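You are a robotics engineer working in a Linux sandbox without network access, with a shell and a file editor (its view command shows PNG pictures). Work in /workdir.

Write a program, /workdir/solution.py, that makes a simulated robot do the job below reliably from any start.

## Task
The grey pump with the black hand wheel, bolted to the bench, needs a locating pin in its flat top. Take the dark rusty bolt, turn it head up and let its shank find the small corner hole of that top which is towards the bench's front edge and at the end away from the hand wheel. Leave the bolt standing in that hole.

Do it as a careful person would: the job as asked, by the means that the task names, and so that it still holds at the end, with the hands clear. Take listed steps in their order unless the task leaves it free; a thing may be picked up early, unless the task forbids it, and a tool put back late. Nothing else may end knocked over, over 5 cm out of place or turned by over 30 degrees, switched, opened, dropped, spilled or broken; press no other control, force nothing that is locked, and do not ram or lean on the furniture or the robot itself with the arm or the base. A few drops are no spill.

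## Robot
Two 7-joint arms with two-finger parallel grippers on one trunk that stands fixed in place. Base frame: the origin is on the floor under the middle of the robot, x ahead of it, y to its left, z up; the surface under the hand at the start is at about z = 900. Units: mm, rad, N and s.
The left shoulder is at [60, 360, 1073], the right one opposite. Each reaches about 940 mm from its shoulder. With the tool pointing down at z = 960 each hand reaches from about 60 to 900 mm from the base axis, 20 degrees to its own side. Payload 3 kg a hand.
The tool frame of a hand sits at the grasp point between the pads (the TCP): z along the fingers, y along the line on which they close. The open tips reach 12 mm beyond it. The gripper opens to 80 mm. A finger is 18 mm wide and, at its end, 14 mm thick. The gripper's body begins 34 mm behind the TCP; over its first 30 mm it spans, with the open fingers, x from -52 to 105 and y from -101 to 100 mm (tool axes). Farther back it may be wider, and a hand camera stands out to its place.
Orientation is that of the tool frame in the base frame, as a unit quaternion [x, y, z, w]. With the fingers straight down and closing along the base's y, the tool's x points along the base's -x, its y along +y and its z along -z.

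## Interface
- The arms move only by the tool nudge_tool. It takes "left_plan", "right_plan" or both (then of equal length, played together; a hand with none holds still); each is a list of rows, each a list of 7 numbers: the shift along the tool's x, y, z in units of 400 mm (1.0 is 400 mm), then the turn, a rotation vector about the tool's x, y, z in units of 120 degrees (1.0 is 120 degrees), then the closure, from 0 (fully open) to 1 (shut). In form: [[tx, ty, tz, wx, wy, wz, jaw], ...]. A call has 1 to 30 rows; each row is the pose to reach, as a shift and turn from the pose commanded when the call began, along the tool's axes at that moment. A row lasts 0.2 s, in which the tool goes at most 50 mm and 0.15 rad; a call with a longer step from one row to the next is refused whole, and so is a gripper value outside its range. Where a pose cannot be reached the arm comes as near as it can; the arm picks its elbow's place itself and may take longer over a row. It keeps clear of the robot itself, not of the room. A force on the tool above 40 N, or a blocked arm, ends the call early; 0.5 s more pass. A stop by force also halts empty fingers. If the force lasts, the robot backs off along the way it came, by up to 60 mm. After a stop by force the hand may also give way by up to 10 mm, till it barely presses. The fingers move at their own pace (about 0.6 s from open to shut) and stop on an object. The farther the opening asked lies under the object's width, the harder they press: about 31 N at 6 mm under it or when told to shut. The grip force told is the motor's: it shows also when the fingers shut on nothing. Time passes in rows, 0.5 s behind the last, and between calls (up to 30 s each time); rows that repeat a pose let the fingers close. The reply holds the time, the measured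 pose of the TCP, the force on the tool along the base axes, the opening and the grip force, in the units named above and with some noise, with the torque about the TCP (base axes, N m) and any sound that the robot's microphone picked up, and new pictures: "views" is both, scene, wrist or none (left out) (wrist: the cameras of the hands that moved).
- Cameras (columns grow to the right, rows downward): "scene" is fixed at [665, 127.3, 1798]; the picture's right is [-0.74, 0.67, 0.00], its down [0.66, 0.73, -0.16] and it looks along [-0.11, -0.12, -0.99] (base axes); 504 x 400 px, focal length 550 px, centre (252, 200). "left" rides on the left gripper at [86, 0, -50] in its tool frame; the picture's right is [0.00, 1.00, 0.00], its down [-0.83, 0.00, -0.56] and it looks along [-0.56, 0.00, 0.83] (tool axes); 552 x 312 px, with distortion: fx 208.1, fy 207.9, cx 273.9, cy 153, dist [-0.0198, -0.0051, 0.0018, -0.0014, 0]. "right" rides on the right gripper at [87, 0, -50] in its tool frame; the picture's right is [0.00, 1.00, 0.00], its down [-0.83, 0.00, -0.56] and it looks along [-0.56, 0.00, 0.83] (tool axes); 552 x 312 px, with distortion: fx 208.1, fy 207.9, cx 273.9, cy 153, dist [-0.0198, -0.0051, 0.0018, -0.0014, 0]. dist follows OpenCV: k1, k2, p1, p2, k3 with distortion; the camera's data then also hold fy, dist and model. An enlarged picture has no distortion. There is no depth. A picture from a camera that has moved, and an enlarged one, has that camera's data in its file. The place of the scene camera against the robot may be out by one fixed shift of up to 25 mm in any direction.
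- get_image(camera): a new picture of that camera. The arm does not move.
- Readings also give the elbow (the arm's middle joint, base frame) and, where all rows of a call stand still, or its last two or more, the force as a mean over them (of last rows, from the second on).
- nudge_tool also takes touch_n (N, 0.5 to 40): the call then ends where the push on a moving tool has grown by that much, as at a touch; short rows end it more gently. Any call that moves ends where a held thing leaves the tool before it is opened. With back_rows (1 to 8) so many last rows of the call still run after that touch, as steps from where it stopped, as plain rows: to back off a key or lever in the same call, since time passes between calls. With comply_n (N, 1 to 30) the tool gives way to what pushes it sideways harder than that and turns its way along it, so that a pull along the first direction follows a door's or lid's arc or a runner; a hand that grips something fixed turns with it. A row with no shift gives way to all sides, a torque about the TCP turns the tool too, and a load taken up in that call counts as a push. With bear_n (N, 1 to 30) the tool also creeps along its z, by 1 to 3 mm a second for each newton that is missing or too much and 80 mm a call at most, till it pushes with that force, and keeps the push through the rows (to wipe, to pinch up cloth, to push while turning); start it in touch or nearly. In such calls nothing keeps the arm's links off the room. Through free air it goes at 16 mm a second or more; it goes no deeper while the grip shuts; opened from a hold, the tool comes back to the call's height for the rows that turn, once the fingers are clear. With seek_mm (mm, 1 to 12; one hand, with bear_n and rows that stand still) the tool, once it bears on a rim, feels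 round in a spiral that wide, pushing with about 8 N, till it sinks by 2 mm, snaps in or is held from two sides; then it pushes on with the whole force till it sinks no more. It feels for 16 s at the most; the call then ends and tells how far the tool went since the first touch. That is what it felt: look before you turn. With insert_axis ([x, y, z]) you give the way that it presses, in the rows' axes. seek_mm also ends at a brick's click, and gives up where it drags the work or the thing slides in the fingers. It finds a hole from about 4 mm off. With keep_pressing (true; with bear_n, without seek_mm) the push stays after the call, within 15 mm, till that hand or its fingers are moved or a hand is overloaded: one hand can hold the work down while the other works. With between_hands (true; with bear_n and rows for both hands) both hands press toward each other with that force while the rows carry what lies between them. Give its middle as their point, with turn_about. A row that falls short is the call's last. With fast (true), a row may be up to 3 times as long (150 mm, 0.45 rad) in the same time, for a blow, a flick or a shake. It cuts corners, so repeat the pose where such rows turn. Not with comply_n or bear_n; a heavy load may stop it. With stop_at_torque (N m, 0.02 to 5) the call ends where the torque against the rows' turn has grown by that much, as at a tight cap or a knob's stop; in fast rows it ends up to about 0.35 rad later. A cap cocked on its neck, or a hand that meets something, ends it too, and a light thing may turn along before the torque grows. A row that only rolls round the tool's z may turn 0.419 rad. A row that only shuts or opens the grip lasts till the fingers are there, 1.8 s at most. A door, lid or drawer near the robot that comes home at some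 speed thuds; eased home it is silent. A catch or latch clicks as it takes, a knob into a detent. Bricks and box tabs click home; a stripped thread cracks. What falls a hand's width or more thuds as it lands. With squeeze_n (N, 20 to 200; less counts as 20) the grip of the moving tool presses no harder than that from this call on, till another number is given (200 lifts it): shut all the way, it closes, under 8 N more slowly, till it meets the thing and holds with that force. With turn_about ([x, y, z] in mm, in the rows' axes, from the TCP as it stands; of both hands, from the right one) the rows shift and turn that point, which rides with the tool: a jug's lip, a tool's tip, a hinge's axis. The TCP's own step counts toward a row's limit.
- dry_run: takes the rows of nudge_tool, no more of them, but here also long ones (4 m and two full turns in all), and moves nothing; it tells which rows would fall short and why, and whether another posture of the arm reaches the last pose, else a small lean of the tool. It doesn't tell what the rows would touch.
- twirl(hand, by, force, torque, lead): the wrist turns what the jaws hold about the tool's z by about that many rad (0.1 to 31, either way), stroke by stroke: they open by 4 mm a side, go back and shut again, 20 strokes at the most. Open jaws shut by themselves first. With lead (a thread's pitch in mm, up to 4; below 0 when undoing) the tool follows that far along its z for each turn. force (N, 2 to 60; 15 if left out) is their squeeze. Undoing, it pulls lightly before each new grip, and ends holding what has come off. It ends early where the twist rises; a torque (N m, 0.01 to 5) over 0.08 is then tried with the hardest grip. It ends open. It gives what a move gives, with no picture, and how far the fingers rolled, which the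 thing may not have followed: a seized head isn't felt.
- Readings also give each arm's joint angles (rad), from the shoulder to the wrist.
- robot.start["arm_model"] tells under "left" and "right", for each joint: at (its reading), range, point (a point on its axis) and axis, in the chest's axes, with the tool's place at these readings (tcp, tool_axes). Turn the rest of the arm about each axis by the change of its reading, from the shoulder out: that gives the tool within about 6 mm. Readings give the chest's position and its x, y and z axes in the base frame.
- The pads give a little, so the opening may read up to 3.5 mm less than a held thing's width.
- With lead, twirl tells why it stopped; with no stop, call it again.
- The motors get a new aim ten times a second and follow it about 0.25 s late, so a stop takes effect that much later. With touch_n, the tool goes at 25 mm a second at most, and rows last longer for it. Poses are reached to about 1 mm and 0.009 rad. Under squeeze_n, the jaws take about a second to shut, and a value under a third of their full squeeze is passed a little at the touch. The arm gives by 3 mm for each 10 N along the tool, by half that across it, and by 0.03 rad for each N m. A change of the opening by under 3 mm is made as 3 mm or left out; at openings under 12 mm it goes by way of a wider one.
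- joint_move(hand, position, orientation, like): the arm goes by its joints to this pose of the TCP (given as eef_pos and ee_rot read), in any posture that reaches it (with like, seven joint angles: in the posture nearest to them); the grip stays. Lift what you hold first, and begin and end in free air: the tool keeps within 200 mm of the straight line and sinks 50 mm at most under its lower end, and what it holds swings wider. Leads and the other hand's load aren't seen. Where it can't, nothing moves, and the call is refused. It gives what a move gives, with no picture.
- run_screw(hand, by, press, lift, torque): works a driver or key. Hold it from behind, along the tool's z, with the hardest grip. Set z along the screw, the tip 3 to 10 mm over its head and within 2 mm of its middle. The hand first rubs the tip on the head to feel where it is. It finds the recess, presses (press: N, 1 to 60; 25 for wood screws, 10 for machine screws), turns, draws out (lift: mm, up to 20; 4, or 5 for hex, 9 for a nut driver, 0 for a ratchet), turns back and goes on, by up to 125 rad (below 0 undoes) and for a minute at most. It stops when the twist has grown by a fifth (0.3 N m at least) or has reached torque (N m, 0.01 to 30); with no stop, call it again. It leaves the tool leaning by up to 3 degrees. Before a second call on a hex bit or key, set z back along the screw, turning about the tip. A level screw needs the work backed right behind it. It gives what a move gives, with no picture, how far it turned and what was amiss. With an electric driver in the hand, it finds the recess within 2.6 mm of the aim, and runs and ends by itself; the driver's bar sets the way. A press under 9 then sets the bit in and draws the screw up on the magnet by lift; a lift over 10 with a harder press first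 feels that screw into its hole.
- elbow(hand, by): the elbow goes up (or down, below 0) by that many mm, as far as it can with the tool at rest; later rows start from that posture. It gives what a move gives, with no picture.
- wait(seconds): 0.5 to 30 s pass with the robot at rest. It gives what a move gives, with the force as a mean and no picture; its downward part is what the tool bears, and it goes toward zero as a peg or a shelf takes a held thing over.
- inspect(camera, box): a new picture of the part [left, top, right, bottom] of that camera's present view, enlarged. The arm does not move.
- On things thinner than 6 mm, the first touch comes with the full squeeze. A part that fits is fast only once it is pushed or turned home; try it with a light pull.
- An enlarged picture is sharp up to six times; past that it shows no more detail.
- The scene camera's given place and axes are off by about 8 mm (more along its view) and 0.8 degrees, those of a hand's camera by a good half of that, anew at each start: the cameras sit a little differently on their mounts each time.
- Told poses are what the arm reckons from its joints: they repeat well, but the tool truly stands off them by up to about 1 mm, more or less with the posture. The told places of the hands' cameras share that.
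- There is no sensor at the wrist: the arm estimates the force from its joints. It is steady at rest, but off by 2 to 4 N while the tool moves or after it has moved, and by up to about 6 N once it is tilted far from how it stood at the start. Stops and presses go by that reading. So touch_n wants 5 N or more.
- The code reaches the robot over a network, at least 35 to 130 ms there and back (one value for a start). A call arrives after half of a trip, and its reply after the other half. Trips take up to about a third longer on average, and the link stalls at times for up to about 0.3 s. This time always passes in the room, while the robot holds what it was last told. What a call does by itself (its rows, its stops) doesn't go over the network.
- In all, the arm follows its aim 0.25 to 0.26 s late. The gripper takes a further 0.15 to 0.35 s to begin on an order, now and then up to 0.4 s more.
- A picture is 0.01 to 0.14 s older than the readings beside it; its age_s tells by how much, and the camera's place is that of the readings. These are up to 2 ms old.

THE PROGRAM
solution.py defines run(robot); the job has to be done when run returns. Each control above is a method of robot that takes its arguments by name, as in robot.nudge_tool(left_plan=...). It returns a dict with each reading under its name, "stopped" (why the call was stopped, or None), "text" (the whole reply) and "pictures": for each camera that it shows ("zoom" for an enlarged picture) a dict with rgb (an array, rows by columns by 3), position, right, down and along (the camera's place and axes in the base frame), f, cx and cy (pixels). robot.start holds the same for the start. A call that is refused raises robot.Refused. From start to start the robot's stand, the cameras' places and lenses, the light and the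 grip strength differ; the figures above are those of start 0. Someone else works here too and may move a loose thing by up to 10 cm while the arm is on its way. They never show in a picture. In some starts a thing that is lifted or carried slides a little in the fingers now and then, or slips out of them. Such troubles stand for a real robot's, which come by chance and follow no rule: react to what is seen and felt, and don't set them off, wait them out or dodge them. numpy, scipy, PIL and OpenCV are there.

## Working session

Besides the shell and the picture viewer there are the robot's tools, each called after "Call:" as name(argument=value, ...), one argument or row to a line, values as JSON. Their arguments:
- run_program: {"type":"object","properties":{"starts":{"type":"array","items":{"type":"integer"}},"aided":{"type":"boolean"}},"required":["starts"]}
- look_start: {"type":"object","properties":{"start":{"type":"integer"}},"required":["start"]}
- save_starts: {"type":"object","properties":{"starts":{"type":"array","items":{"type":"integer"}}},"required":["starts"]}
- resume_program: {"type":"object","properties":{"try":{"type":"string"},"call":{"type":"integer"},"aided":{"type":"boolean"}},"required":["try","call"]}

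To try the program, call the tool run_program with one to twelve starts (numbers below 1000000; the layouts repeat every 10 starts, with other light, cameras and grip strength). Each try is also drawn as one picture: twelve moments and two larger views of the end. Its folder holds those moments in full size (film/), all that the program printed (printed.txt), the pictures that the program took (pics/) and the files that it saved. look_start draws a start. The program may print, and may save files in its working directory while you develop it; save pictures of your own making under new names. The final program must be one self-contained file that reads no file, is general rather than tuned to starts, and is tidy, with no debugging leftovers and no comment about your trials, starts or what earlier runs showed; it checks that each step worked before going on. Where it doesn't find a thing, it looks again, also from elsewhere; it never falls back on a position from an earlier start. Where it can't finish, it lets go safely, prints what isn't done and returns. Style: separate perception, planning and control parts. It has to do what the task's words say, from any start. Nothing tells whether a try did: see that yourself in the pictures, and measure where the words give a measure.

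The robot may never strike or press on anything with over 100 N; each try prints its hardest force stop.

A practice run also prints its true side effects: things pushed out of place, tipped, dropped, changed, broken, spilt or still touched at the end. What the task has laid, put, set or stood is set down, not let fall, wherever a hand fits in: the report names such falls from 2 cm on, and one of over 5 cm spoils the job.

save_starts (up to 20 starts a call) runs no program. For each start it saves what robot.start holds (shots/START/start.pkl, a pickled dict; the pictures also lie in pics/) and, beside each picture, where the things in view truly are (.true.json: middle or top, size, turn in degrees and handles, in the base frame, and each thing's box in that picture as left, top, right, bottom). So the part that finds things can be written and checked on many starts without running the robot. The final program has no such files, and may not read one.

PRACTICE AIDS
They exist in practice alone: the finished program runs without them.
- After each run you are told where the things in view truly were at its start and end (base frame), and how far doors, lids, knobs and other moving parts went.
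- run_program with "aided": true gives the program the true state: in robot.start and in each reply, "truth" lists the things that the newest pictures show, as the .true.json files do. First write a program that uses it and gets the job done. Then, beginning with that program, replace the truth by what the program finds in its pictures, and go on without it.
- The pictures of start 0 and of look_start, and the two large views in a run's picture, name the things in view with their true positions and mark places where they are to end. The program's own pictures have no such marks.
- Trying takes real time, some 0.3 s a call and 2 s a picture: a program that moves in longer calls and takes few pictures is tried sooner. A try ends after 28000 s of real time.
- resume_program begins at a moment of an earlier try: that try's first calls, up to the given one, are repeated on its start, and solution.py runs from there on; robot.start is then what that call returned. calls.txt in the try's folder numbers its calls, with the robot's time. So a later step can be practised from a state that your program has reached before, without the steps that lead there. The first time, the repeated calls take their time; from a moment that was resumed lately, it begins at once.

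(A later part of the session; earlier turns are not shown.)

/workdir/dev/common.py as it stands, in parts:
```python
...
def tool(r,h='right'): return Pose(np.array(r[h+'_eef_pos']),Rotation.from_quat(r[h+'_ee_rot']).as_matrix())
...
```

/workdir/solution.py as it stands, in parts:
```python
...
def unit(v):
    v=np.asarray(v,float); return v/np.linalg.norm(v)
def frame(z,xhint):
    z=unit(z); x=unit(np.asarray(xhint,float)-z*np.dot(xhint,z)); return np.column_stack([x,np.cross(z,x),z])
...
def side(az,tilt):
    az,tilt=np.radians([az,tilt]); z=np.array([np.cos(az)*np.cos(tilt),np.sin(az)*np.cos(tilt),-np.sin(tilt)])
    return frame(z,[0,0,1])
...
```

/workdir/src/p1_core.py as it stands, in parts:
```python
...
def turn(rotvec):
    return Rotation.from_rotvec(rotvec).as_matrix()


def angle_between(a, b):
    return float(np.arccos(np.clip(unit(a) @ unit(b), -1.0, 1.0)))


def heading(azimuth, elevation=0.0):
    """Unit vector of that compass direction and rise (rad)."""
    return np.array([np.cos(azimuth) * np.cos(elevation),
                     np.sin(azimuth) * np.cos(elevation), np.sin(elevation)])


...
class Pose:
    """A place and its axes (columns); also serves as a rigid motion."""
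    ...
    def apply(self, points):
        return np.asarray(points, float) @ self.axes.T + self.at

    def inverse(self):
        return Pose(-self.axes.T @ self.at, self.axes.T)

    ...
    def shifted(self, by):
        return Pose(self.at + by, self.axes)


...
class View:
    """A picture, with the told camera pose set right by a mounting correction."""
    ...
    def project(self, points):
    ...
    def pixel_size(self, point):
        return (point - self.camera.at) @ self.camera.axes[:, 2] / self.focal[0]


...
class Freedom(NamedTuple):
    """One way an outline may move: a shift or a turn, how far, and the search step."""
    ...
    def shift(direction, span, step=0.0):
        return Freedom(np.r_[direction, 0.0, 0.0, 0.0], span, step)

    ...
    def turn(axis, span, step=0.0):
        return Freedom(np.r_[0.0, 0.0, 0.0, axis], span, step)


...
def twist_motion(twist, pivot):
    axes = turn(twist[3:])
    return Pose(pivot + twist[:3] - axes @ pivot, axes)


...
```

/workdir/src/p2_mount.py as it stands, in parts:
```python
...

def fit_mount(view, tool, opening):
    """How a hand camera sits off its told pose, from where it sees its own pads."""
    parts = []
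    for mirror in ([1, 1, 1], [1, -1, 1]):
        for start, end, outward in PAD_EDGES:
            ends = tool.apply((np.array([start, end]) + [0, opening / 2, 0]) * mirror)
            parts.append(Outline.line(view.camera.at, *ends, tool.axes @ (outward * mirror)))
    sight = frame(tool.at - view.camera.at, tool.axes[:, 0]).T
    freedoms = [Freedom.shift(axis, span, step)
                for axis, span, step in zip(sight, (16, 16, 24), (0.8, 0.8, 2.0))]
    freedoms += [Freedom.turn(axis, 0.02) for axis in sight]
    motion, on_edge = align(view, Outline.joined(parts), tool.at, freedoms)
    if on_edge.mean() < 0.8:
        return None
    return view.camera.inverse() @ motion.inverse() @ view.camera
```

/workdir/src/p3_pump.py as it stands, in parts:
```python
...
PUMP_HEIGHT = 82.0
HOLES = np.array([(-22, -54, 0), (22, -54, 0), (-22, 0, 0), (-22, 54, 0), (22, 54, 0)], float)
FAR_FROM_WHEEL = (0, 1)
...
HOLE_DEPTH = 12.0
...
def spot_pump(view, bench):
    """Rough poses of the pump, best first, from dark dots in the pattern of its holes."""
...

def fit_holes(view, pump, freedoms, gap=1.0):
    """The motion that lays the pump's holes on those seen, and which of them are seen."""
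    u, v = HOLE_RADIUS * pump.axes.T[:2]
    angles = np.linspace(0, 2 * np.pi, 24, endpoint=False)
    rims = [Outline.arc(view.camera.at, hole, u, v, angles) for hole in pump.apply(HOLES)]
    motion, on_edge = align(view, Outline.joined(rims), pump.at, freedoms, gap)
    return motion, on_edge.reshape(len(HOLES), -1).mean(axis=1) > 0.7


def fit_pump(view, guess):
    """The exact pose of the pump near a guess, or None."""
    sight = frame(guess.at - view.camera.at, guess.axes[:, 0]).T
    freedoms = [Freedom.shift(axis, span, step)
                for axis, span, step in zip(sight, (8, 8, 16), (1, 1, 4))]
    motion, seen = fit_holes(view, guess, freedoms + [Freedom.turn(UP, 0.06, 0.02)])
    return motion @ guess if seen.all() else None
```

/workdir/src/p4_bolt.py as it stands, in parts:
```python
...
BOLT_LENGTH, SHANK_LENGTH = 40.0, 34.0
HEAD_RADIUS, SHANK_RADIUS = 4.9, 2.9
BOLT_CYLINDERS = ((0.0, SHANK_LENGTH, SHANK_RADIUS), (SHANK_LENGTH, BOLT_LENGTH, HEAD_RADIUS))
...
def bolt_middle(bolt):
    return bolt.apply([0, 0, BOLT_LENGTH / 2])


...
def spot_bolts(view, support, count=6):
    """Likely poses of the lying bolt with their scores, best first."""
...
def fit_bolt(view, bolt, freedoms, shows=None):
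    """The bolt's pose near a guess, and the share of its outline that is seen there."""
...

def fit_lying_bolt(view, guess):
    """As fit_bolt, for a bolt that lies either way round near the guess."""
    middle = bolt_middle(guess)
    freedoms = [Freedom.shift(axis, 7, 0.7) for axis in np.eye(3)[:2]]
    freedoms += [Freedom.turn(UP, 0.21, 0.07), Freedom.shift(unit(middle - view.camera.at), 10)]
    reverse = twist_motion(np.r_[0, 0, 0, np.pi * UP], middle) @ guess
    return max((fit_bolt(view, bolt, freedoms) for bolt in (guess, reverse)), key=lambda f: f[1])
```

```bash
cd /workdir; sed -i 's/HEAD_RADIUS, SHANK_RADIUS = 4.9, 2.9/HEAD_RADIUS, SHANK_RADIUS = 4.95, 2.95/' src/p4_bolt.py
python - <<'E'
s=open('/workdir/src/p4_bolt.py').read()
i=s.index('def fit_lying_bolt')
s=s[:i]+'''def fit_lying_bolt(view, guess):
    """The pose of a bolt that lies, either way round, near the guess; or None."""
    middle = bolt_middle(guess)
    freedoms = [Freedom.shift(axis, 7, 0.7) for axis in np.eye(3)[:2]]
    freedoms.append(Freedom.turn(UP, 0.21, 0.07))
    reverse = twist_motion(np.r_[0, 0, 0, np.pi * UP], middle) @ guess
    bolt, share = max((fit_bolt(view, way, freedoms) for way in (guess, reverse)),
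                      key=lambda fit: fit[1])
    return bolt if share > 0.6 else None


def fit_held_bolt(view, tool, held):
    """The bolt's pose in the tool frame, free to have slid along the pads; or None."""
    def clear_of_fingers(points):
        return np.abs(tool.inverse().apply(points)[:, 0] + 1.5) > 11.5

    x, y, z = tool.axes.T
    freedoms = [Freedom.shift(x, 9, 0.6), Freedom.shift(z, 9, 0.6), Freedom.turn(y, 0.36, 0.06)]
    bolt, share = fit_bolt(view, tool @ held, freedoms, clear_of_fingers)
    return tool.inverse() @ bolt if share > 0.5 else None


def stands_in_hole(view, hole):
    """Whether the bolt is seen upright in the hole, sunk to its bottom."""
    seated = Pose(hole - HOLE_DEPTH * UP, np.eye(3))
    across = unit(np.cross(hole - view.camera.at, UP))
    freedoms = [Freedom.shift(across, 4, 0.5), Freedom.shift(UP, 14, 0.5),
                Freedom.turn(np.cross(across, UP), 0.1)]
    bolt, share = fit_bolt(view, seated, freedoms, lambda points: points[:, 2] > hole[2] + 2)
    return share > 0.6 and np.linalg.norm(bolt.at - seated.at) < 2.5
'''
open('/workdir/src/p4_bolt.py','w').write(s)
s=open('/workdir/src/p3_pump.py').read()
s+='''

def register_to_pump(view, pump, span):
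    """The mounting correction by which a view sees the holes at the pump's; or None."""
    sight = frame(pump.at - view.camera.at, UP).T
    freedoms = [Freedom.shift(axis, span, step) for axis, step in zip(sight, (0.8, 0.8, 4))]
    freedoms += [Freedom.turn(axis, 0.02) for axis in sight]
    motion, seen = fit_holes(view, pump, freedoms)
    return camera_correction(view, motion) if seen.sum() >= 3 else None


def refit_hole(view, pump, index):
    """The pump shifted so that this hole lies exactly where it is seen; or None."""
    freedoms = [Freedom.shift(axis, 6, 0.5) for axis in np.eye(3)[:2]]
    motion, seen = fit_holes(view, pump, freedoms, which=[index])
    return motion @ pump if seen.all() else None
'''
s=s.replace('def fit_holes(view, pump, freedoms, gap=1.0):','def fit_holes(view, pump, freedoms, which=slice(None)):')
s=s.replace('for hole in pump.apply(HOLES)]','for hole in pump.apply(HOLES[which])]').replace('pump.at, freedoms, gap)','pump.at, freedoms)').replace('reshape(len(HOLES), -1)','reshape(len(rims), -1)')
open('/workdir/src/p3_pump.py','w').write(s)
s=open('/workdir/src/p2_mount.py').read()
s=s.replace('''    if on_edge.mean() < 0.8:
        return None
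    return view.camera.inverse() @ motion.inverse() @ view.camera
''','''    return camera_correction(view, motion) if on_edge.mean() > 0.8 else None
''').replace('''def fit_mount(''','''def camera_correction(view, motion):
    """The change of the camera's pose that explains a seeming motion of known things."""
    return view.camera.inverse() @ motion.inverse() @ view.camera


def fit_mount(''')
open('/workdir/src/p2_mount.py','w').write(s)
E
cat > src/p5_plan.py <<'E'


# ------------------------------------------------------------------ planning

NOMINAL_BENCH = 900.0
FINGER_REACH = 12.2         # the fingertips beyond the TCP
GRIP_FROM_TIP = 23.5        # the pads' middle along the bolt, just under its head
CAMERA_IN_TOOL = Pose(np.array([86.0, 0.0, -50.0]), frame([-0.56, 0, 0.83], [1, 0, 0]))
LOWEST_YAW = np.radians(-108)   # where the right wrist's roll runs out
PITCH_RANGE = np.radians([-2, 25])


def pointing_down(at, yaw=0.0, lean=0.0):
    """Tool pose with the fingers down (leaning forward by lean), the camera behind them."""
    return Pose(np.array(at, float), frame(heading(yaw, lean - np.pi / 2), -heading(yaw)))


def yaw_of(tool):
    """The direction that the hand's camera faces, within the wrist's range."""
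    yaw = np.arctan2(tool.axes[1, 1], tool.axes[0, 1]) - np.pi / 2
    return (yaw - LOWEST_YAW) % (2 * np.pi) + LOWEST_YAW


LEFT_REST = pointing_down([480, 400, 1230])
PAD_VIEWPOINTS = [pointing_down(at, lean=-0.52)
                  for at in ([470, -200, 1080], [480, -60, 1080], [520, -320, 1100])]
BENCH_VIEWPOINTS = [pointing_down(at, np.radians(yaw)) for at, yaw in (
    ([660, -90, 1090], 0), ([640, 70, 1130], 35), ([540, -60, 1100], 0),
    ([700, -250, 1090], 20), ([540, 170, 1140], 45), ([540, -300, 1100], 0))]


def viewpoints_near(point):
    """The bench's viewpoints, the nearest to a point first."""
    return sorted(BENCH_VIEWPOINTS, key=lambda pose: np.linalg.norm(pose.at - point))


def target_hole(pump):
    """Index of the corner hole away from the hand wheel that is nearest the bench's front."""
    return min(FAR_FROM_WHEEL, key=lambda index: pump.apply(HOLES[index])[0])


def grasp_pose(bolt, support, clearance):
    """Fingers astride the shank with the camera at the head's end, that far over the support."""
    at = bolt.apply([0, 0, GRIP_FROM_TIP])
    at[2] = support + FINGER_REACH + clearance
    return pointing_down(at, np.arctan2(-bolt.axes[1, 2], -bolt.axes[0, 2]))


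def between_pads(tool, bolt):
    """The bolt in the tool frame once the pads have squared it between them."""
    held = tool.inverse() @ bolt
    return Pose(held.at * [1, 0, 1], frame(held.axes[:, 2] * [1, 0, 1], [0, 1, 0]))


def approach_azimuth(pump):
    """The fingers come in level from the end away from the wheel, clear of the plungers."""
    return np.arctan2(pump.axes[1, 1], pump.axes[0, 1]) - np.radians(5)


def upright_pose(pump, held, tip):
    """Tool pose that holds the bolt head up, as nearly as the arm allows, with its tip there."""
    pitch = np.clip(np.arctan2(-held.axes[2, 2], held.axes[0, 2]), *PITCH_RANGE)
    axes = frame(heading(approach_azimuth(pump), -pitch), UP)
    return Pose(tip - axes @ held.at, axes)


def staging_point(pump, hole):
    """Over free bench short of the pump, where the hand has room to turn."""
    return hole - 190 * heading(approach_azimuth(pump)) + 50 * UP


def observer_poses(pump, hole):
    """Poses from which the left camera sees the hole, and the held bolt from its side."""
    poses = []
    for round_by, rise in np.radians([(58, 25), (75, 27), (45, 33)]):
        eye = hole + 260 * heading(approach_azimuth(pump) + round_by, rise)
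        poses.append(Pose(eye, frame(hole - 40 * UP - eye, -UP)) @ CAMERA_IN_TOOL.inverse())
    return poses
E
cat > src/p6_ctrl.py <<'E'


# ------------------------------------------------------------------- control

OPEN, AJAR, SHUT = 0.0, 0.8, 1.0
SHIFT_UNIT, TURN_UNIT, TURN_STEP, MOST_ROWS = 400.0, np.radians(120), 0.12, 28


class Setback(Exception):
    """A step did not work; the job may be taken up again."""


class Arm:
    """One arm with its gripper and its camera."""

    def __init__(self, robot, side):
        self.robot, self.side = robot, side
        self.jaw = OPEN
        self.mount = IDENTITY
        self.read(robot.start)
        self.first_tool, self.first_picture = self.tool, robot.start["pictures"][side]

    def read(self, reply):
        axes = Rotation.from_quat(reply[f"{self.side}_ee_rot"]).as_matrix()
        self.tool = Pose(np.array(reply[f"{self.side}_eef_pos"], float), axes)
        self.opening = reply[f"{self.side}_grip_width"]

    def play(self, twists, **options):
        """Run rows of shifts and turns in the tool's axes; returns why they stopped, if so."""
        rows = [[*map(float, t[:3] / SHIFT_UNIT), *map(float, t[3:] / TURN_UNIT), self.jaw]
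                for t in twists]
        reply = self.robot.nudge_tool(**{f"{self.side}_plan": rows}, **options)
        self.read(reply)
        return reply["stopped"]

    def twist_to(self, goal):
        way = self.tool.inverse() @ goal
        return np.r_[way.at, Rotation.from_matrix(way.axes).as_rotvec()]

    def is_at(self, goal, within):
        twist = self.twist_to(goal)
        return np.linalg.norm(twist[:3]) < within and np.linalg.norm(twist[3:]) < within / 30

    def travel(self, goal, step, **options):
        """Go straight to a pose in rows of that length; returns why it stopped, if it did."""
        for _ in range(5):
            twist = self.twist_to(goal)
            count = int(max(np.linalg.norm(twist[:3]) / step,
                            np.linalg.norm(twist[3:]) / TURN_STEP)) + 1
            rows = [twist * (k + 1) / count for k in range(min(count, MOST_ROWS))]
            stopped = self.play(rows + rows[-1:], **options)
            if stopped or count <= MOST_ROWS:
                break
        return stopped

    def move(self, goal, step=40.0, **options):
        """Go through free air, as near to the pose as the arm can."""
        stopped = self.travel(goal, step, **options)
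        if stopped:
            raise Setback(f"the {self.side} arm was stopped on its way ({stopped})")

    def settle(self, goal, step=40.0, **options):
        """Go to a pose exactly."""
        self.move(goal, step, **options)
        for _ in range(3):
            if not self.is_at(goal, 0.2):
                self.move(goal)
        if not self.is_at(goal, 2.0):
            raise Setback(f"the {self.side} arm cannot reach its pose")

    def swing(self, goal):
        """Move between poses that point down, rolling the way that the wrist allows."""
        yaws = yaw_of(self.tool), yaw_of(goal)
        if abs(yaws[1] - yaws[0]) > 2.0:
            self.move(pointing_down((self.tool.at + goal.at) / 2, np.mean(yaws)))
        self.move(goal)

    def rise_to(self, height, step=25.0):
        if self.tool.at[2] < height:
            self.move(self.tool.shifted((height - self.tool.at[2]) * UP), step)

    def feel_down(self, most, force=5.0, step=1.0):
        """Sink slowly; True if something was touched on the way."""
        return bool(self.travel(self.tool.shifted(-most * UP), step, touch_n=force))

    def grip(self, jaw):
        self.jaw = jaw
        self.play(np.zeros((5, 6)))

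    def holds_shank(self):
        return self.jaw == SHUT and 2.0 < self.opening < 2 * SHANK_RADIUS + 0.8

    def look(self):
        return View(self.robot.get_image(camera=self.side)["pictures"][self.side], self.mount)

    def look_at(self, points, margin):
        """An enlarged view that takes in these points, and a margin (mm) round them."""
        wide = View(self.first_picture, self.mount)
        points = (self.first_tool @ self.tool.inverse()).apply(points)
        pixels = wide.project(points)
        size = np.array(wide.grey.shape[::-1])
        needed = np.ptp(pixels, axis=0) + 2 * margin / wide.pixel_size(points.mean(axis=0))
        extent = size * np.clip((needed / size).max(), 1 / 6, 1)
        corner = np.clip((pixels.min(axis=0) + pixels.max(axis=0) - extent) / 2, 0, size - extent)
        box = [int(edge) for edge in (*corner, *(corner + extent))]
        return View(self.robot.inspect(camera=self.side, box=box)["pictures"]["zoom"], self.mount)
E
cat > src/p7_job.py <<'E'


# ------------------------------------------------------------------- the job

ATTEMPTS = 6
SIGHTING_HEIGHT = 32.0      # tip over the hole where the hand's own camera sees past the pads
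AIMING_HEIGHT = 6.0
SURELY_IN = 5.0             # depth under the top from which the tip can only be in the hole


class Unfinished(Exception):
    """The job cannot be carried on."""


def bolt_ends(bolt):
    return bolt.apply([[0, 0, 0], [0, 0, BOLT_LENGTH]])


class Job:
    """The right hand handles the bolt; the left one lends its camera."""

    def __init__(self, robot):
        self.hand, self.observer = Arm(robot, "right"), Arm(robot, "left")
        self.pump = self.hole_index = None
        self.bench = NOMINAL_BENCH
        self.picked_at = None
        self.held = None

    @property
    def hole(self):
        return self.pump.apply(HOLES[self.hole_index])

    def do(self):
        self.observer.move(LEFT_REST)
        self.calibrate_camera()
        self.find_pump()
        for _ in range(ATTEMPTS):
            try:
                self.pick_up(self.find_bolt())
                self.carry_to_hole()
                self.insert()
            except Setback as setback:
                print(f"Trying again: {setback}.")
                self.clear_hand()
            else:
                self.let_go()
                if self.bolt_stands():
                    return
                self.clear_hand()
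        raise Unfinished("every attempt failed")

    # Finding things

    def calibrate_camera(self):
        hand = self.hand
        pads = np.array([[x, y, 3] for x in (-9, 9) for y in (-50, 50)])
        for viewpoint in PAD_VIEWPOINTS:
            hand.move(viewpoint)
            mount = fit_mount(hand.look_at(hand.tool.apply(pads), 20), hand.tool, hand.opening)
            if mount is not None:
                hand.mount = mount
                return
        raise Unfinished("the right camera could not be set against its fingers")

    def find_pump(self):
        for viewpoint in viewpoints_near(np.array([700, 100, 1100])):
            self.hand.swing(viewpoint)
            for guess in spot_pump(self.hand.look(), self.bench):
                self.pump = fit_pump(self.hand.look_at(guess.apply(HOLES), 15), guess)
                if self.pump is not None:
                    self.hole_index = target_hole(self.pump)
                    self.bench = self.pump.at[2] - PUMP_HEIGHT
                    return
        raise Unfinished("the pump was not found")

    def see_bolt_near(self, guess):
        return fit_lying_bolt(self.hand.look_at(bolt_ends(guess), 12), guess)

    def see_any_bolt(self):
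        for _, guess in spot_bolts(self.hand.look(), self.bench):
            bolt = self.see_bolt_near(guess)
            if bolt is not None:
                return bolt
        return None

    def find_bolt(self):
        for viewpoint in viewpoints_near(staging_point(self.pump, self.hole)):
            self.hand.swing(viewpoint)
            bolt = self.see_any_bolt()
            if bolt is not None:
                return bolt
        raise Unfinished("the bolt was not found")

    # Taking the bolt

    def close_in(self, bolt, clearance, **options):
        """Bring the fingers over the bolt, and keep looking till it is right under them."""
        for _ in range(4):
            self.hand.settle(grasp_pose(bolt, self.bench, clearance), **options)
            bolt = self.see_bolt_near(bolt)
            if bolt is None:
                raise Setback("the bolt is no longer where it was seen")
            if self.hand.is_at(grasp_pose(bolt, self.bench, clearance), max(0.6, clearance / 15)):
                return bolt
        raise Setback("the fingers could not be lined up with the bolt")

    def pick_up(self, bolt):
        hand = self.hand
        hand.jaw = AJAR
        hand.swing(grasp_pose(bolt, self.bench, 130))
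        bolt = self.close_in(bolt, 35, step=25)
        bolt = self.close_in(bolt, 7, step=5, touch_n=12)
        if not hand.feel_down(13):
            raise Setback("the fingers did not meet the bench")
        hand.move(hand.tool.shifted(0.4 * UP))
        hand.grip(SHUT)
        if not hand.holds_shank():
            hand.grip(AJAR)
            raise Setback("the fingers did not close on the shank")
        self.picked_at, self.held = hand.tool, between_pads(hand.tool, bolt)

    def check_hold(self):
        if not self.hand.holds_shank():
            raise Setback("the bolt has left the fingers")

    def bring_tip(self, height, aside=0.0, **options):
        """Hold the bolt upright with its tip that high over the hole."""
        tip = self.hole + height * UP + aside * self.hand.tool.axes[:, 1]
        self.hand.settle(upright_pose(self.pump, self.held, tip), **options)
        self.check_hold()

    def carry_to_hole(self):
        hand, staging = self.hand, staging_point(self.pump, self.hole)
        hand.rise_to(staging[2])
        self.check_hold()
        yaw = yaw_of(hand.tool)
        if not -0.5 < yaw < 1.6:
            hand.swing(pointing_down(staging, np.clip(yaw, -0.2, 1.5)))
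        hand.move(Pose(staging, upright_pose(self.pump, self.held, staging).axes))
        self.check_hold()
        self.bring_tip(SIGHTING_HEIGHT)

    # Setting it in the hole

    def sight_hole(self):
        """Refine the hole's place with the camera of the hand that holds the bolt."""
        for height in (SIGHTING_HEIGHT, SIGHTING_HEIGHT + 10, SIGHTING_HEIGHT + 25):
            self.bring_tip(height)
            pump = refit_hole(self.hand.look_at([self.hole], 20), self.pump, self.hole_index)
            if pump is not None:
                self.pump = pump
                return
        raise Setback("the hole was not seen past the fingers")

    def observe(self, span=2.0):
        """A view of pump and bolt from the left camera, registered on the holes; or None."""
        scene = np.vstack([self.pump.apply(HOLES), self.hole + 75 * UP])
        view = self.observer.look_at(scene, 4 + span)
        correction = register_to_pump(view, self.pump, span)
        if correction is None:
            return None
        self.observer.mount = self.observer.mount @ correction
        view.camera = view.camera @ correction
        return view

    def observations(self):
        """Views from the left camera: from where it is, then from other places."""
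        for pose in self.observer_poses():
            if not self.observer.is_at(pose, 10):
                self.observer.move(pose)
                self.observe(span=20)
            view = self.observe()
            if view is not None:
                yield view

    def observer_poses(self):
        poses = observer_poses(self.pump, self.hole)
        return sorted(poses, key=lambda pose: not self.observer.is_at(pose, 10))

    def measure_grip(self):
        """See how the bolt sits in the fingers now."""
        for view in self.observations():
            held = fit_held_bolt(view, self.hand.tool, self.held)
            if held is not None:
                self.held = held
                if angle_between((upright_pose(self.pump, held, self.hole) @ held).axes[:, 2], UP) > 0.1:
                    raise Setback("the bolt sits too crooked in the fingers")
                return
        raise Setback("the bolt was not seen in the fingers")

    def tip_from_hole(self):
        return self.hand.tool.apply(self.held.at) - self.hole

    def aim(self, aside):
        """Bring the tip just over the hole, till a fresh look shows that it is there."""
        for _ in range(5):
            self.bring_tip(AIMING_HEIGHT, aside, step=8)
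            self.measure_grip()
            miss = self.tip_from_hole() - aside * self.hand.tool.axes[:, 1]
            if np.linalg.norm(miss[:2]) < 0.3:
                return

    def insert(self):
        self.sight_hole()
        self.measure_grip()
        for aside in (0.0, 0.7, -0.7, 0.0, 1.4, -1.4):
            self.aim(aside)
            self.hand.feel_down(self.tip_from_hole()[2] + HOLE_DEPTH + 2, force=6)
            self.check_hold()
            if self.tip_from_hole()[2] < -SURELY_IN:
                return
            self.hand.move(self.hand.tool.shifted((AIMING_HEIGHT - self.tip_from_hole()[2]) * UP), 4)
        raise Setback("the shank did not find the hole")

    def let_go(self):
        hand = self.hand
        hand.grip(AJAR)
        back = -heading(approach_azimuth(self.pump))
        hand.move(hand.tool.shifted(25 * back + 3 * UP), step=8)
        hand.move(hand.tool.shifted(110 * back + 50 * UP))

    def bolt_stands(self):
        return any(stands_in_hole(view, self.hole) for view in self.observations())

    # Getting clear

    def clear_hand(self):
        """Leave the hand empty, open and pointing down, well over the bench."""
        hand, staging = self.hand, staging_point(self.pump, self.hole)
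        if not hand.holds_shank():
            hand.grip(AJAR)
        hand.rise_to(staging[2])
        if hand.tool.axes[2, 2] > -0.9:
            hand.move(Pose(staging, hand.tool.axes))
            hand.move(pointing_down(staging))
        self.observer.move(LEFT_REST)
        if hand.holds_shank():
            hand.swing(self.picked_at.shifted((staging[2] - self.picked_at.at[2]) * UP))
            hand.move(self.picked_at.shifted(22 * UP), step=25)
            hand.feel_down(25)
            hand.grip(AJAR)
            hand.rise_to(staging[2])
        hand.grip(OPEN)


def run(robot):
    job = Job(robot)
    try:
        job.do()
        print("Done: the bolt stands head up in the pump's front corner hole.")
    except (Unfinished, Setback, robot.Refused) as trouble:
        print(f"Not done: the bolt does not stand in the hole; {trouble}.")
E
cat > dev/debug_tail.py <<'E'


# ---- development logging
import builtins, pickle, time
_LOG=[]; _T={'t':0,'n':0}
np.set_printoptions(precision=2,suppress=True,linewidth=200)
def _log(*a): builtins.print('%6.1f'%_T['t'],*a,file=open('out.txt','a'))
def print(*a): _log(*a); builtins.print(*a)
def _wrap(owner,name,after):
    f=getattr(owner,name) if isinstance(owner,type) else owner[name]
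    def g(*a,**k):
        r=f(*a,**k); after(r,*a,**k); return r
    setattr(owner,name,g) if isinstance(owner,type) else owner.__setitem__(name,g)
def _read(r,s,reply):
    _T['t']=reply['t']; s.reply={k:v for k,v in reply.items() if k!='pictures'}
def _play(r,s,tw,**k):
    _log('  play',s.side[0],len(tw),k or '','->',s.tool.at,'z',s.tool.axes[:,2],'w',s.opening,'F',s.reply[s.side+'_contact_force'],'q7',s.reply[s.side+'_joint angles'][6],r or '')
def _look(v,s,*a,**k):
    _T['n']+=1; v.n=_T['n']
    cv2.imwrite('v%03d.png'%v.n,v.rgb[...,::-1].astype(np.uint8))
    _LOG.append(dict(n=v.n,side=s.side,camera=(v.camera.at,v.camera.axes),focal=v.focal,centre=v.centre,dist=v.dist,tool=(_JOB.hand.tool.at,_JOB.hand.tool.axes),opening=_JOB.hand.opening,
        held=_JOB.held and (_JOB.held.at,_JOB.held.axes),pump=_JOB.pump and (_JOB.pump.at,_JOB.pump.axes),bench=_JOB.bench))
    pickle.dump(_LOG,open('views.pkl','wb'))
def _init(r,s,robot):
    global _JOB; _JOB=s
G=globals()
_wrap(Arm,'read',_read); _wrap(Arm,'play',_play); _wrap(Arm,'look',_look); _wrap(Arm,'look_at',_look); _wrap(Job,'__init__',_init)
_wrap(G,'fit_mount',lambda r,v,*a:_log('mount',v.n,r and r.at))
_wrap(G,'fit_pump',lambda r,v,*a:_log('pump',v.n,r and (r.apply(HOLES[0]),r.axes[:2,0])))
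_wrap(G,'refit_hole',lambda r,v,*a:_log('hole',v.n,r and r.apply(HOLES[0])))
_wrap(G,'fit_holes',lambda r,v,*a,**k:_log('   holes',v.n,r[1]*1))
_wrap(G,'register_to_pump',lambda r,v,*a:_log('register',v.n,r and r.at))
_wrap(G,'spot_bolts',lambda r,v,*a:_log('spot',v.n,[(round(float(s),2),bolt_middle(b)[:2].round().tolist()) for s,b in r]))
_wrap(G,'fit_bolt',lambda r,v,*a:_log('   fit',v.n,bolt_middle(r[0]),r[0].axes[:,2],round(r[1],2)))
_wrap(G,'fit_held_bolt',lambda r,v,T,h:_log('held',v.n,r and (r.at,round(np.degrees(np.arctan2(-r.axes[2,2],r.axes[0,2])),1),T.apply(r.at)-_JOB.hole)))
_wrap(G,'stands_in_hole',lambda r,v,*a:_log('stands',v.n,r))
_wrap(Arm,'feel_down',lambda r,s,*a,**k:_log('felt',r,s.tool.at,_JOB.tip_from_hole() if _JOB.held else ''))
E
cat > build.sh <<'E'
#!/bin/bash
cd /workdir; cat src/p*.py > solution.py; [ "$1" = dev ] && cat dev/debug_tail.py >> solution.py; python -c "import solution"; rm -rf __pycache__; wc -l solution.py
E
chmod +x build.sh; ./build.sh dev
```

```text
923 solution.py
```

Call:
run_program(
  starts=[13],
)

```text
start 13: the program ran to its end; ended at 101 s after 89 calls; force stops 0; side effects: none; picture: runs/007_start13/film.png
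truly, at the start (base frame, mm): rusty bolt middle [716.0, -65.0, 904.0], turned -97.0 degrees; front right bolt hole top [718.0, 156.0, 970.0], turned -90.0 degrees; water seal middle [630.0, -231.0, 902.0], turned 10.0 degrees; scuffed brass spacer middle [651.0, -200.0, 904.0], turned -70.0 degrees; water seal middle [649.0, -242.0, 902.0], turned -50.0 degrees; oil seal middle [670.0, -173.0, 902.0], turned -90.0 degrees; large o-ring middle [619.0, -86.0, 901.0], turned 20.0 degrees; clean brass spacer middle [678.0, -227.0, 904.0], turned -12.0 degrees; water seal middle [675.0, -253.0, 902.0], turned -90.0 degrees; oil seal middle [685.0, -192.0, 902.0], turned -60.0 degrees; oil seal middle [693.0, -168.0, 902.0], turned -82.0 degrees; large o-ring middle [627.0, -63.0, 902.0], turned -70.0 degrees; large o-ring middle [636.0, -65.0, 901.0], turned 0.0 degrees; clean brass spacer middle [703.0, -237.0, 904.0], turned -11.0 degrees; middle pump plunger middle [740.0, 210.0, 991.0], slid to 3.5 (shut -4.0, open 4.0); left pump plunger middle [740.0, 240.0, 987.0], slid to -0.0 (shut -4.0, open 4.0)
truly, at the end (base frame, mm): rusty bolt middle [718.0, 156.0, 990.0], turned 166.0 degrees; front right bolt hole top [718.0, 156.0, 970.0], turned -90.0 degrees; left pump plunger middle [740.0, 240.0, 987.0], slid to -0.0 (shut -4.0, open 4.0); middle pump plunger middle [740.0, 210.0, 991.0], slid to 3.5 (shut -4.0, open 4.0); worn oil seal middle [740.0, 240.0, 984.0], turned -90.0 degrees; worn oil seal middle [740.0, 210.0, 984.0], turned -40.0 degrees; hex key middle [630.0, 85.0, 902.0], turned -10.0 degrees; worn oil seal middle [740.0, 180.0, 984.0], turned 10.0 degrees; right pump plunger middle [740.0, 180.0, 984.0], slid to -3.5 (shut -4.0, open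 4.0); back-up washer middle [685.0, -82.0, 902.0], turned -56.0 degrees; back-up washer middle [671.0, -83.0, 901.0], turned -90.0 degrees; large o-ring middle [636.0, -65.0, 901.0], turned 0.0 degrees; large o-ring middle [627.0, -63.0, 902.0], turned -70.0 degrees; pump hand wheel middle [740.0, 296.0, 948.0], turned to 0.0 degrees (shut 0.0, open 360.0); large o-ring middle [619.0, -86.0, 901.0], turned 20.0 degrees; torn carton flap middle [714.0, -126.0, 907.0], turned to -0.0 degrees (shut 0.0, open 120.0)
truly, parts that move: middle pump plunger slides from -4 (shut) to 4 (open) mm: 3.5 at the start, 3.5 to 3.5 on the way, 3.5 at the end; left pump plunger slides from -4 (shut) to 4 (open) mm: -0 at the start, -0 to -0 on the way, -0 at the end; right pump plunger slides from -4 (shut) to 4 (open) mm: -3.5 at the start, -3.5 to -3.5 on the way, -3.5 at the end; pump hand wheel turns from 0 (shut) to 360 (open) degrees: 0 at the start, 0 to 0 on the way, 0 at the end; torn carton flap turns from 0 (shut) to 120 (open) degrees: -0 at the start, -0 to -0 on the way, -0 at the end
Trying again: the fingers could not be lined up with the bolt.
Done: the bolt stands head up in the pump's front corner hole.
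```

```bash
cd /workdir; cut -c1-170 runs/007_start13/out.txt
```

```text
   1.8   play l 6  -> [ 480.1  400.5 1229.6] z [ 0. -0. -1.] w 80.2 F [0.8, 1.1, -0.3] q7 -0.058 
   3.5   play r 6  -> [ 469.7 -199.7 1079.7] z [-0.49  0.   -0.87] w 80.2 F [0.5, -0.8, -0.6] q7 0.269 
   3.5 mount 1 [-2.36  1.05  3.93]
   7.0   play r 10  -> [ 640.5   69.4 1128.9] z [-0.01 -0.   -1.  ] w 80.2 F [1.6, -0.8, -0.4] q7 0.094 
   8.8   play r 5  -> [ 539.8  169.5 1140.8] z [ 0.01 -0.   -1.  ] w 80.2 F [0.3, -0.2, -0.1] q7 0.122 
   8.8    holes 4 [1 1 1 1 1]
   8.8 pump 4 (array([717.08, 155.55, 981.11]), array([1., 0.]))
  11.7   play r 9  -> [ 658.5  -90.1 1088.3] z [-0.  0. -1.] w 80.2 F [0.1, 0.0, -0.7] q7 0.45 
  11.7 spot 5 [(0.9, [713.0, -65.0]), (0.78, [671.0, 78.0]), (0.62, [645.0, -410.0]), (0.61, [598.0, 73.0]), (0.61, [647.0, 64.0]), (0.61, [764.0, 159.0])]
  11.7    fit 6 [714.21 -65.14 903.24] [-0.99  0.12  0.06] 0.66
  11.7    fit 6 [712.76 -65.23 903.24] [ 0.99 -0.09  0.06] 0.36
  14.2   play r 3  -> [ 710.7  -65.  1041. ] z [-0.01  0.   -1.  ] w 16.0 F [1.1, -0.3, -0.1] q7 0.572 
  15.7   play r 5  -> [711.5 -64.6 946.7] z [ 0.  0. -1.] w 16.0 F [1.3, -0.7, -0.4] q7 0.579 
  16.7   play r 2  -> [710.8 -64.7 946.8] z [ 0.  0. -1.] w 16.0 F [1.9, -0.5, -0.3] q7 0.581 
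  17.7   play r 2  -> [710.6 -64.6 945.5] z [-0.01  0.   -1.  ] w 16.0 F [1.5, -0.9, 0.2] q7 0.578 
  18.7   play r 2  -> [710.5 -64.7 946.6] z [ 0.  0. -1.] w 16.0 F [1.3, -0.7, -0.4] q7 0.581 
  18.7    fit 7 [716.19 -65.44 903.24] [-0.99  0.12  0.06] 0.99
  18.7    fit 7 [717.96 -65.65 903.24] [ 0.99 -0.12  0.06] 0.52
  20.9   play r 7 {'touch_n': 12} -> [712.8 -65.  917.9] z [-0.   -0.01 -1.  ] w 16.0 F [0.7, 0.3, -0.2] q7 0.583 
  21.9   play r 2  -> [712.8 -64.9 917.9] z [-0.   -0.01 -1.  ] w 16.0 F [0.8, 0.3, -0.3] q7 0.583 
  22.9   play r 2  -> [713.1 -64.9 919.1] z [-0.  0. -1.] w 16.0 F [0.4, 0.6, 0.3] q7 0.569 
  23.8   play r 2  -> [712.9 -64.9 917.9] z [-0.  0. -1.] w 16.0 F [0.8, 0.6, 0.3] q7 0.578 
  23.8    fit 8 [716.97 -65.3  903.24] [-0.99  0.12  0.06] 0.95
  23.8    fit 8 [719.63 -65.62 903.24] [ 0.99 -0.12  0.06] 0.51
  25.0   play r 2 {'touch_n': 12} -> [712.9 -64.9 918. ] z [-0.  0. -1.] w 16.0 F [0.8, 0.5, 0.2] q7 0.578 
  26.0   play r 2  -> [713.3 -64.8 919.1] z [ 0.01 -0.   -1.  ] w 16.0 F [0.6, 0.6, -0.1] q7 0.585 
  26.9   play r 2  -> [713.6 -65.1 917.6] z [-0.   -0.01 -1.  ] w 16.0 F [0.8, 0.4, -0.4] q7 0.581 
  27.9   play r 2  -> [714.  -65.1 918.9] z [-0.  0. -1.] w 16.0 F [0.6, 0.3, -2.0] q7 0.567 
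  27.9    fit 9 [716.84 -65.37 903.24] [-0.99  0.12  0.06] 0.95
  27.9    fit 9 [721.41 -65.92 903.24] [ 0.99 -0.13  0.06] 0.48
  29.1   play r 2 {'touch_n': 12} -> [712.9 -64.9 918.1] z [-0.  0. -1.] w 16.0 F [0.8, -0.1, -0.6] q7 0.576 
  30.1   play r 2  -> [713.7 -64.9 917.9] z [ 0.01 -0.   -1.  ] w 16.0 F [0.7, -0.3, -0.5] q7 0.585 
  31.0   play r 2  -> [713.1 -65.1 918.9] z [-0.  0. -1.] w 16.0 F [0.7, 0.0, -1.0] q7 0.576 
  32.0   play r 2  -> [713.9 -64.8 918. ] z [-0.   -0.01 -1.  ] w 16.0 F [1.0, -0.3, -1.0] q7 0.581 
  32.0    fit 10 [716.7  -65.27 903.24] [-0.99  0.12  0.06] 0.97
  32.0    fit 10 [719.14 -65.55 903.24] [ 0.99 -0.12  0.06] 0.49
  33.1   play r 2 {'touch_n': 12} -> [712.8 -64.9 918.9] z [-0.  0. -1.] w 16.0 F [1.8, -0.5, -0.4] q7 0.576 
  34.1   play r 2  -> [712.8 -65.1 917.5] z [-0.  0. -1.] w 16.0 F [1.7, -0.4, -0.1] q7 0.576 
  35.1   play r 2  -> [713.8 -64.7 918.8] z [ 0.01 -0.   -1.  ] w 16.0 F [1.3, -0.5, 0.0] q7 0.585 
  36.1   play r 2  -> [712.9 -64.6 917.9] z [-0.   -0.01 -1.  ] w 16.0 F [1.7, -0.8, 1.3] q7 0.574 
  36.1    fit 11 [716.77 -65.57 903.24] [-0.99  0.12  0.06] 0.95
  36.1    fit 11 [719.35 -65.89 903.24] [ 0.99 -0.12  0.06] 0.51
  36.1 Trying again: the fingers could not be lined up with the bolt.
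  37.8   play r 5  -> [712.9 -64.6 918. ] z [-0.   -0.01 -1.  ] w 16.0 F [1.6, -0.7, 1.3] q7 0.574 
  39.6   play r 6  -> [ 712.8  -65.1 1031.6] z [-0.   -0.01 -1.  ] w 16.0 F [1.6, 0.5, -1.0] q7 0.564 
  40.6   play l 2  -> [ 480.1  399.8 1230.2] z [ 0. -0. -1.] w 80.2 F [0.0, 1.6, -1.2] q7 -0.056 
  43.1   play r 5  -> [ 712.8  -65.1 1031.5] z [-0.   -0.01 -1.  ] w 79.8 F [1.7, 0.5, -1.0] q7 0.565 
  44.5   play r 4  -> [ 659.8  -90.4 1089.6] z [ 0.    0.01 -1.  ] w 79.8 F [1.5, -0.8, 0.0] q7 0.447 
  44.5 spot 12 [(0.9, [714.0, -66.0]), (0.76, [671.0, 78.0]), (0.63, [645.0, -410.0]), (0.61, [647.0, 64.0]), (0.61, [760.0, 157.0]), (0.61, [598.0, 73.0])]
  44.5    fit 13 [714.48 -65.27 903.24] [-0.99  0.12  0.06] 0.67
  44.5    fit 13 [714.08 -65.21 903.24] [ 0.99 -0.14  0.06] 0.41
  47.3   play r 3  -> [ 710.9  -65.  1041.2] z [-0. -0. -1.] w 16.0 F [0.9, 1.0, -1.4] q7 0.578 
  48.8   play r 5  -> [711.  -64.9 946.3] z [-0. -0. -1.] w 16.0 F [0.5, -0.4, 0.3] q7 0.576 
  48.8    fit 14 [716.32 -65.54 903.24] [-0.99  0.12  0.06] 1.0
  48.8    fit 14 [718.05 -65.75 903.24] [ 0.99 -0.12  0.06] 0.57
  51.0   play r 7 {'touch_n': 12} -> [713.2 -64.9 917.7] z [ 0.    0.01 -1.  ] w 16.0 F [1.6, -0.2, -0.9] q7 0.572 
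  52.0   play r 2  -> [713.  -64.7 918.6] z [-0. -0. -1.] w 16.0 F [1.1, -0.4, -1.4] q7 0.576 
  52.9   play r 2  -> [712.6 -65.9 918.9] z [ 0.  0. -1.] w 16.0 F [1.0, 1.3, -0.2] q7 0.578 
  53.9   play r 2  -> [712.7 -64.6 918. ] z [ 0.  0. -1.] w 16.0 F [1.0, 0.5, 0.3] q7 0.579 
  53.9    fit 15 [716.84 -65.49 903.24] [-0.99  0.12  0.06] 0.91
  53.9    fit 15 [719.45 -65.8  903.24] [ 0.99 -0.12  0.06] 0.54
  55.0   play r 2 {'touch_n': 12} -> [713.3 -65.5 918.2] z [ 0.  0. -1.] w 16.0 F [0.5, 0.2, -0.3] q7 0.578 
  56.0   play r 2  -> [713.3 -64.6 917.9] z [ 0.   -0.01 -1.  ] w 16.0 F [0.9, -0.2, -0.6] q7 0.578 
  57.0   play r 2  -> [713.3 -65.6 918.6] z [ 0.  0. -1.] w 16.0 F [1.3, -0.2, 0.0] q7 0.578 
  58.0   play r 2  -> [713.  -64.4 918.4] z [ 0.  0. -1.] w 16.0 F [0.9, -0.2, 0.1] q7 0.579 
  58.0    fit 16 [716.9  -65.25 903.24] [-0.99  0.12  0.06] 0.95
  58.0    fit 16 [719.43 -65.53 903.24] [ 0.99 -0.12  0.06] 0.45
  59.1   play r 2 {'touch_n': 12} -> [714.3 -65.5 918.4] z [-0.01  0.   -1.  ] w 16.0 F [1.0, 0.1, -0.4] q7 0.567 
  60.1   play r 2  -> [713.1 -64.4 918.5] z [-0.   -0.01 -1.  ] w 16.0 F [1.2, 0.6, -0.5] q7 0.585 
  61.1   play r 2  -> [713.9 -65.  918. ] z [ 0.  0. -1.] w 16.0 F [0.8, 1.2, 0.9] q7 0.578 
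  62.1   play r 2  -> [713.1 -65.2 918.4] z [ 0.  0. -1.] w 16.0 F [0.4, -0.3, 0.6] q7 0.571 
  62.1    fit 17 [716.63 -65.52 903.24] [-0.99  0.12  0.06] 0.92
  62.1    fit 17 [719.69 -65.87 903.24] [ 0.99 -0.12  0.06] 0.46
  65.0   play r 14 {'touch_n': 5.0} -> [713.1 -65.  912. ] z [ 0.  0. -1.] w 16.0 F [1.0, -0.6, 0.9] q7 0.572 stopped in row 11 (right hand): the force on the tool change
  65.0 felt True [713.1 -65.  912. ] 
  65.9   play r 2  -> [713.1 -64.8 912. ] z [ 0.  0. -1.] w 16.0 F [0.8, -0.3, 0.9] q7 0.571 
  67.9   play r 5  -> [713.1 -64.8 912.1] z [ 0.  0. -1.] w 4.9 F [1.0, -0.1, 0.9] q7 0.571 
  69.7   play r 6  -> [ 712.5  -64.9 1031.2] z [ 0.  0. -1.] w 4.9 F [0.7, -1.0, -1.6] q7 0.564 
  74.1   play r 19  -> [ 701.5  -33.7 1031.1] z [ 0.09  0.99 -0.06] w 4.9 F [1.4, -2.6, -5.0] q7 0.805 
  76.0   play r 6  -> [ 716.   146.7 1038.3] z [ 0.08  1.   -0.05] w 4.9 F [1.5, -2.9, -3.7] q7 0.901 
  77.0   play r 2  -> [ 716.   146.9 1037.2] z [ 0.08  0.99 -0.06] w 4.9 F [1.6, -3.1, -4.8] q7 0.906 
  77.9   play r 2  -> [ 716.3  147.1 1037.3] z [ 0.08  0.99 -0.06] w 4.9 F [1.7, -2.4, -4.7] q7 0.918 
  78.9   play r 2  -> [ 716.2  147.2 1037.3] z [ 0.08  0.99 -0.06] w 4.9 F [1.3, -2.9, -4.7] q7 0.908 
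  79.9   play r 2  -> [ 716.2  147.2 1037.3] z [ 0.08  0.99 -0.06] w 4.9 F [1.4, -3.0, -4.6] q7 0.908 
  80.9   play r 2  -> [ 716.9  147.2 1037.2] z [ 0.08  0.99 -0.06] w 4.9 F [0.8, -2.1, -4.5] q7 0.909 
  81.8   play r 2  -> [ 716.3  146.6 1037.2] z [ 0.08  0.99 -0.06] w 4.9 F [0.8, -1.6, -4.3] q7 0.908 
  82.8   play r 2  -> [ 716.3  146.6 1037.2] z [ 0.08  0.99 -0.06] w 4.9 F [0.7, -1.5, -4.3] q7 0.908 
  82.8    holes 18 [1]
  82.8 hole 18 [717.97 154.89 981.11]
  85.1   play l 8  -> [ 608.2  237.  1079.2] z [ 0.31 -0.23 -0.92] w 80.2 F [0.5, 3.2, -0.1] q7 -0.651 
  85.1    holes 19 [1 1 1 1 1]
  85.1 register 19 [ 0.06 -0.87 -2.89]
  85.1    holes 20 [1 1 1 1 1]
  85.1 register 20 [ 0.28 -0.07 -0.05]
  85.1    fit 20 [ 716.91  153.85 1031.38] [-0.  0.  1.] 0.63
  85.1 held 20 (array([-25.35,   0.  ,   8.7 ]), np.float64(3.1), array([-1.04, -1.13, 30.27]))
  87.2   play r 5  -> [ 716.7  148.1 1012.5] z [ 0.09  0.99 -0.05] w 4.9 F [0.6, -1.7, -2.9] q7 0.864 
  88.2   play r 2  -> [ 717.8  148.1 1012.8] z [ 0.09  0.99 -0.05] w 4.9 F [0.3, -2.2, -3.1] q7 0.866 
  89.1   play r 2  -> [ 717.6  146.6 1013.1] z [ 0.08  1.   -0.05] w 4.9 F [0.8, -0.9, -4.1] q7 0.873 
  90.1   play r 2  -> [ 717.6  147.8 1012.9] z [ 0.08  1.   -0.06] w 4.9 F [0.5, -1.7, -3.8] q7 0.883 
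  90.1    holes 21 [1 1 1 1 1]
  90.1 register 21 [ 0.09 -0.15  0.12]
  90.1    fit 21 [ 718.13  154.76 1008.72] [ 0.01 -0.    1.  ] 0.84
  90.1 held 21 (array([-23.75,   0.  ,   8.35]), np.float64(3.3), array([-0.01, -0.07,  7.61]))
  95.4   play r 23 {'touch_n': 6} -> [717.4 147.9 993.2] z [ 0.08  1.   -0.05] w 4.9 F [0.4, -2.2, 0.8] q7 0.853 
  95.4 felt False [717.4 147.9 993.2] [ -0.14   0.05 -12.08]
  97.4   play r 5  -> [717.6 147.9 991.6] z [ 0.08  1.   -0.05] w 16.0 F [0.6, -2.0, -3.1] q7 0.852 
  99.0   play r 5  -> [714.7 123.1 994.6] z [ 0.08  1.   -0.05] w 16.0 F [1.7, -1.1, -5.0] q7 0.829 
 100.6   play r 5  -> [ 705.2   13.4 1044.6] z [ 0.08  1.   -0.05] w 16.0 F [1.2, -2.5, -5.3] q7 0.845 
 100.6    holes 22 [1 1 1 1 1]
 100.6 register 22 [ 0.14 -0.16  0.18]
 100.6    fit 22 [717.87 154.76 988.91] [0. 0. 1.] 1.0
 100.6 stands 22 True
 100.6 Done: the bolt stands head up in the pump's front corner hole.
```

```bash
cd /workdir; tail -16 runs/007_start13/calls.txt | cut -c1-150; cat src/p*.py > solution.py; cat >> solution.py <<'E'

def run(robot):
    import pickle
    out=[]
    def rd(r): return Pose(np.array(r['right_eef_pos']),Rotation.from_quat(r['right_ee_rot']).as_matrix())
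    cmd=T0=rd(robot.start); 
    def go(d,n=1,hold=1,tag=''):
        nonlocal cmd
        l=cmd.axes.T@np.array(d,float)
        rows=[[*map(float,l*(k+1)/n/400),0,0,0,1.0] for k in range(n)]
        r=robot.nudge_tool(right_plan=rows+rows[-1:]*hold); cmd=cmd.shifted(np.array(d,float)); T=rd(r)
        print(tag,np.round(d,2),'err',np.round(T.at-cmd.at,1),np.round(1000*Rotation.from_matrix(T.axes@T0.axes.T).as_rotvec()),np.round(1000*(np.array(r['right_joint angles'])-robot.start['right_joint angles'])),file=open('out.txt','a'))
    np.set_printoptions(suppress=True,linewidth=200)
    for d in [(0,0,0)]*2+[(.2,0,0)]*5+[(-.2,0,0)]*5+[(0,.3,0)]*4+[(0,-.3,0)]*4+[(0,0,-3)]*3+[(0,0,3)]*3+[(0,0,-3),(0,0,3)]*3+[(1,0,0),(-1,0,0)]*2: go(d)
    for d in [(0,0,-3),(0,0,3)]*2: go(d,3,8,'hold')
E
```

```text
74 81.8 s nudge_tool
75 82.8 s nudge_tool
76 82.9 s inspect
77 85.1 s nudge_tool
78 85.1 s inspect
79 85.5 s inspect
80 87.2 s nudge_tool
81 88.2 s nudge_tool
82 89.1 s nudge_tool
83 90.1 s nudge_tool
84 90.2 s inspect
85 95.4 s nudge_tool
86 97.4 s nudge_tool
87 99.0 s nudge_tool
88 100.6 s nudge_tool
89 100.6 s inspect
```

Call:
resume_program(
  try="007_start13",
  call=75,
)

```text
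start 13: the program ran to its end; ended at 129 s after 40 calls; force stops 0; side effects: rusty bolt is still touched; picture: runs/008_start13/film.png
truly, at the start (base frame, mm): rusty bolt middle [716.0, -65.0, 904.0], turned -97.0 degrees; front right bolt hole top [718.0, 156.0, 970.0], turned -90.0 degrees; water seal middle [630.0, -231.0, 902.0], turned 10.0 degrees; scuffed brass spacer middle [651.0, -200.0, 904.0], turned -70.0 degrees; water seal middle [649.0, -242.0, 902.0], turned -50.0 degrees; oil seal middle [670.0, -173.0, 902.0], turned -90.0 degrees; large o-ring middle [619.0, -86.0, 901.0], turned 20.0 degrees; clean brass spacer middle [678.0, -227.0, 904.0], turned -12.0 degrees; water seal middle [675.0, -253.0, 902.0], turned -90.0 degrees; oil seal middle [685.0, -192.0, 902.0], turned -60.0 degrees; oil seal middle [693.0, -168.0, 902.0], turned -82.0 degrees; large o-ring middle [627.0, -63.0, 902.0], turned -70.0 degrees; large o-ring middle [636.0, -65.0, 901.0], turned 0.0 degrees; clean brass spacer middle [703.0, -237.0, 904.0], turned -11.0 degrees; middle pump plunger middle [740.0, 210.0, 991.0], slid to 3.5 (shut -4.0, open 4.0); left pump plunger middle [740.0, 240.0, 987.0], slid to -0.0 (shut -4.0, open 4.0)
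truly, at the end (base frame, mm): rusty bolt middle [717.0, 154.0, 1033.0], turned 166.0 degrees; front right bolt hole top [718.0, 156.0, 970.0], turned -90.0 degrees; worn oil seal middle [740.0, 180.0, 984.0], turned 10.0 degrees; right pump plunger middle [740.0, 180.0, 984.0], slid to -3.5 (shut -4.0, open 4.0); middle pump plunger middle [740.0, 210.0, 991.0], slid to 3.5 (shut -4.0, open 4.0); worn oil seal middle [740.0, 210.0, 984.0], turned -40.0 degrees; left pump plunger middle [740.0, 240.0, 987.0], slid to -0.0 (shut -4.0, open 4.0); worn oil seal middle [740.0, 240.0, 984.0], turned -90.0 degrees; hex key middle [630.0, 85.0, 902.0], turned -10.0 degrees; pump hand wheel middle [740.0, 296.0, 948.0], turned to 0.0 degrees (shut 0.0, open 360.0); used check valve middle [912.0, 238.0, 910.0], turned -72.0 degrees; large o-ring middle [636.0, -65.0, 901.0], turned 0.0 degrees; large o-ring middle [627.0, -63.0, 902.0], turned -70.0 degrees; used check valve middle [942.0, 200.0, 910.0], turned 0.0 degrees; back-up washer middle [685.0, -82.0, 902.0], turned -56.0 degrees; steel parts tray middle [930.0, 240.0, 911.0], turned -90.0 degrees
truly, parts that move: middle pump plunger slides from -4 (shut) to 4 (open) mm: 3.5 at the start, 3.5 to 3.5 on the way, 3.5 at the end; left pump plunger slides from -4 (shut) to 4 (open) mm: -0 at the start, -0 to -0 on the way, -0 at the end; right pump plunger slides from -4 (shut) to 4 (open) mm: -3.5 at the start, -3.5 to -3.5 on the way, -3.5 at the end; pump hand wheel turns from 0 (shut) to 360 (open) degrees: 0 at the start, 0 to 0 on the way, 0 at the end; torn carton flap turns from 0 (shut) to 120 (open) degrees: -0 at the start, -0 to -0 on the way, -0 at the end
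```

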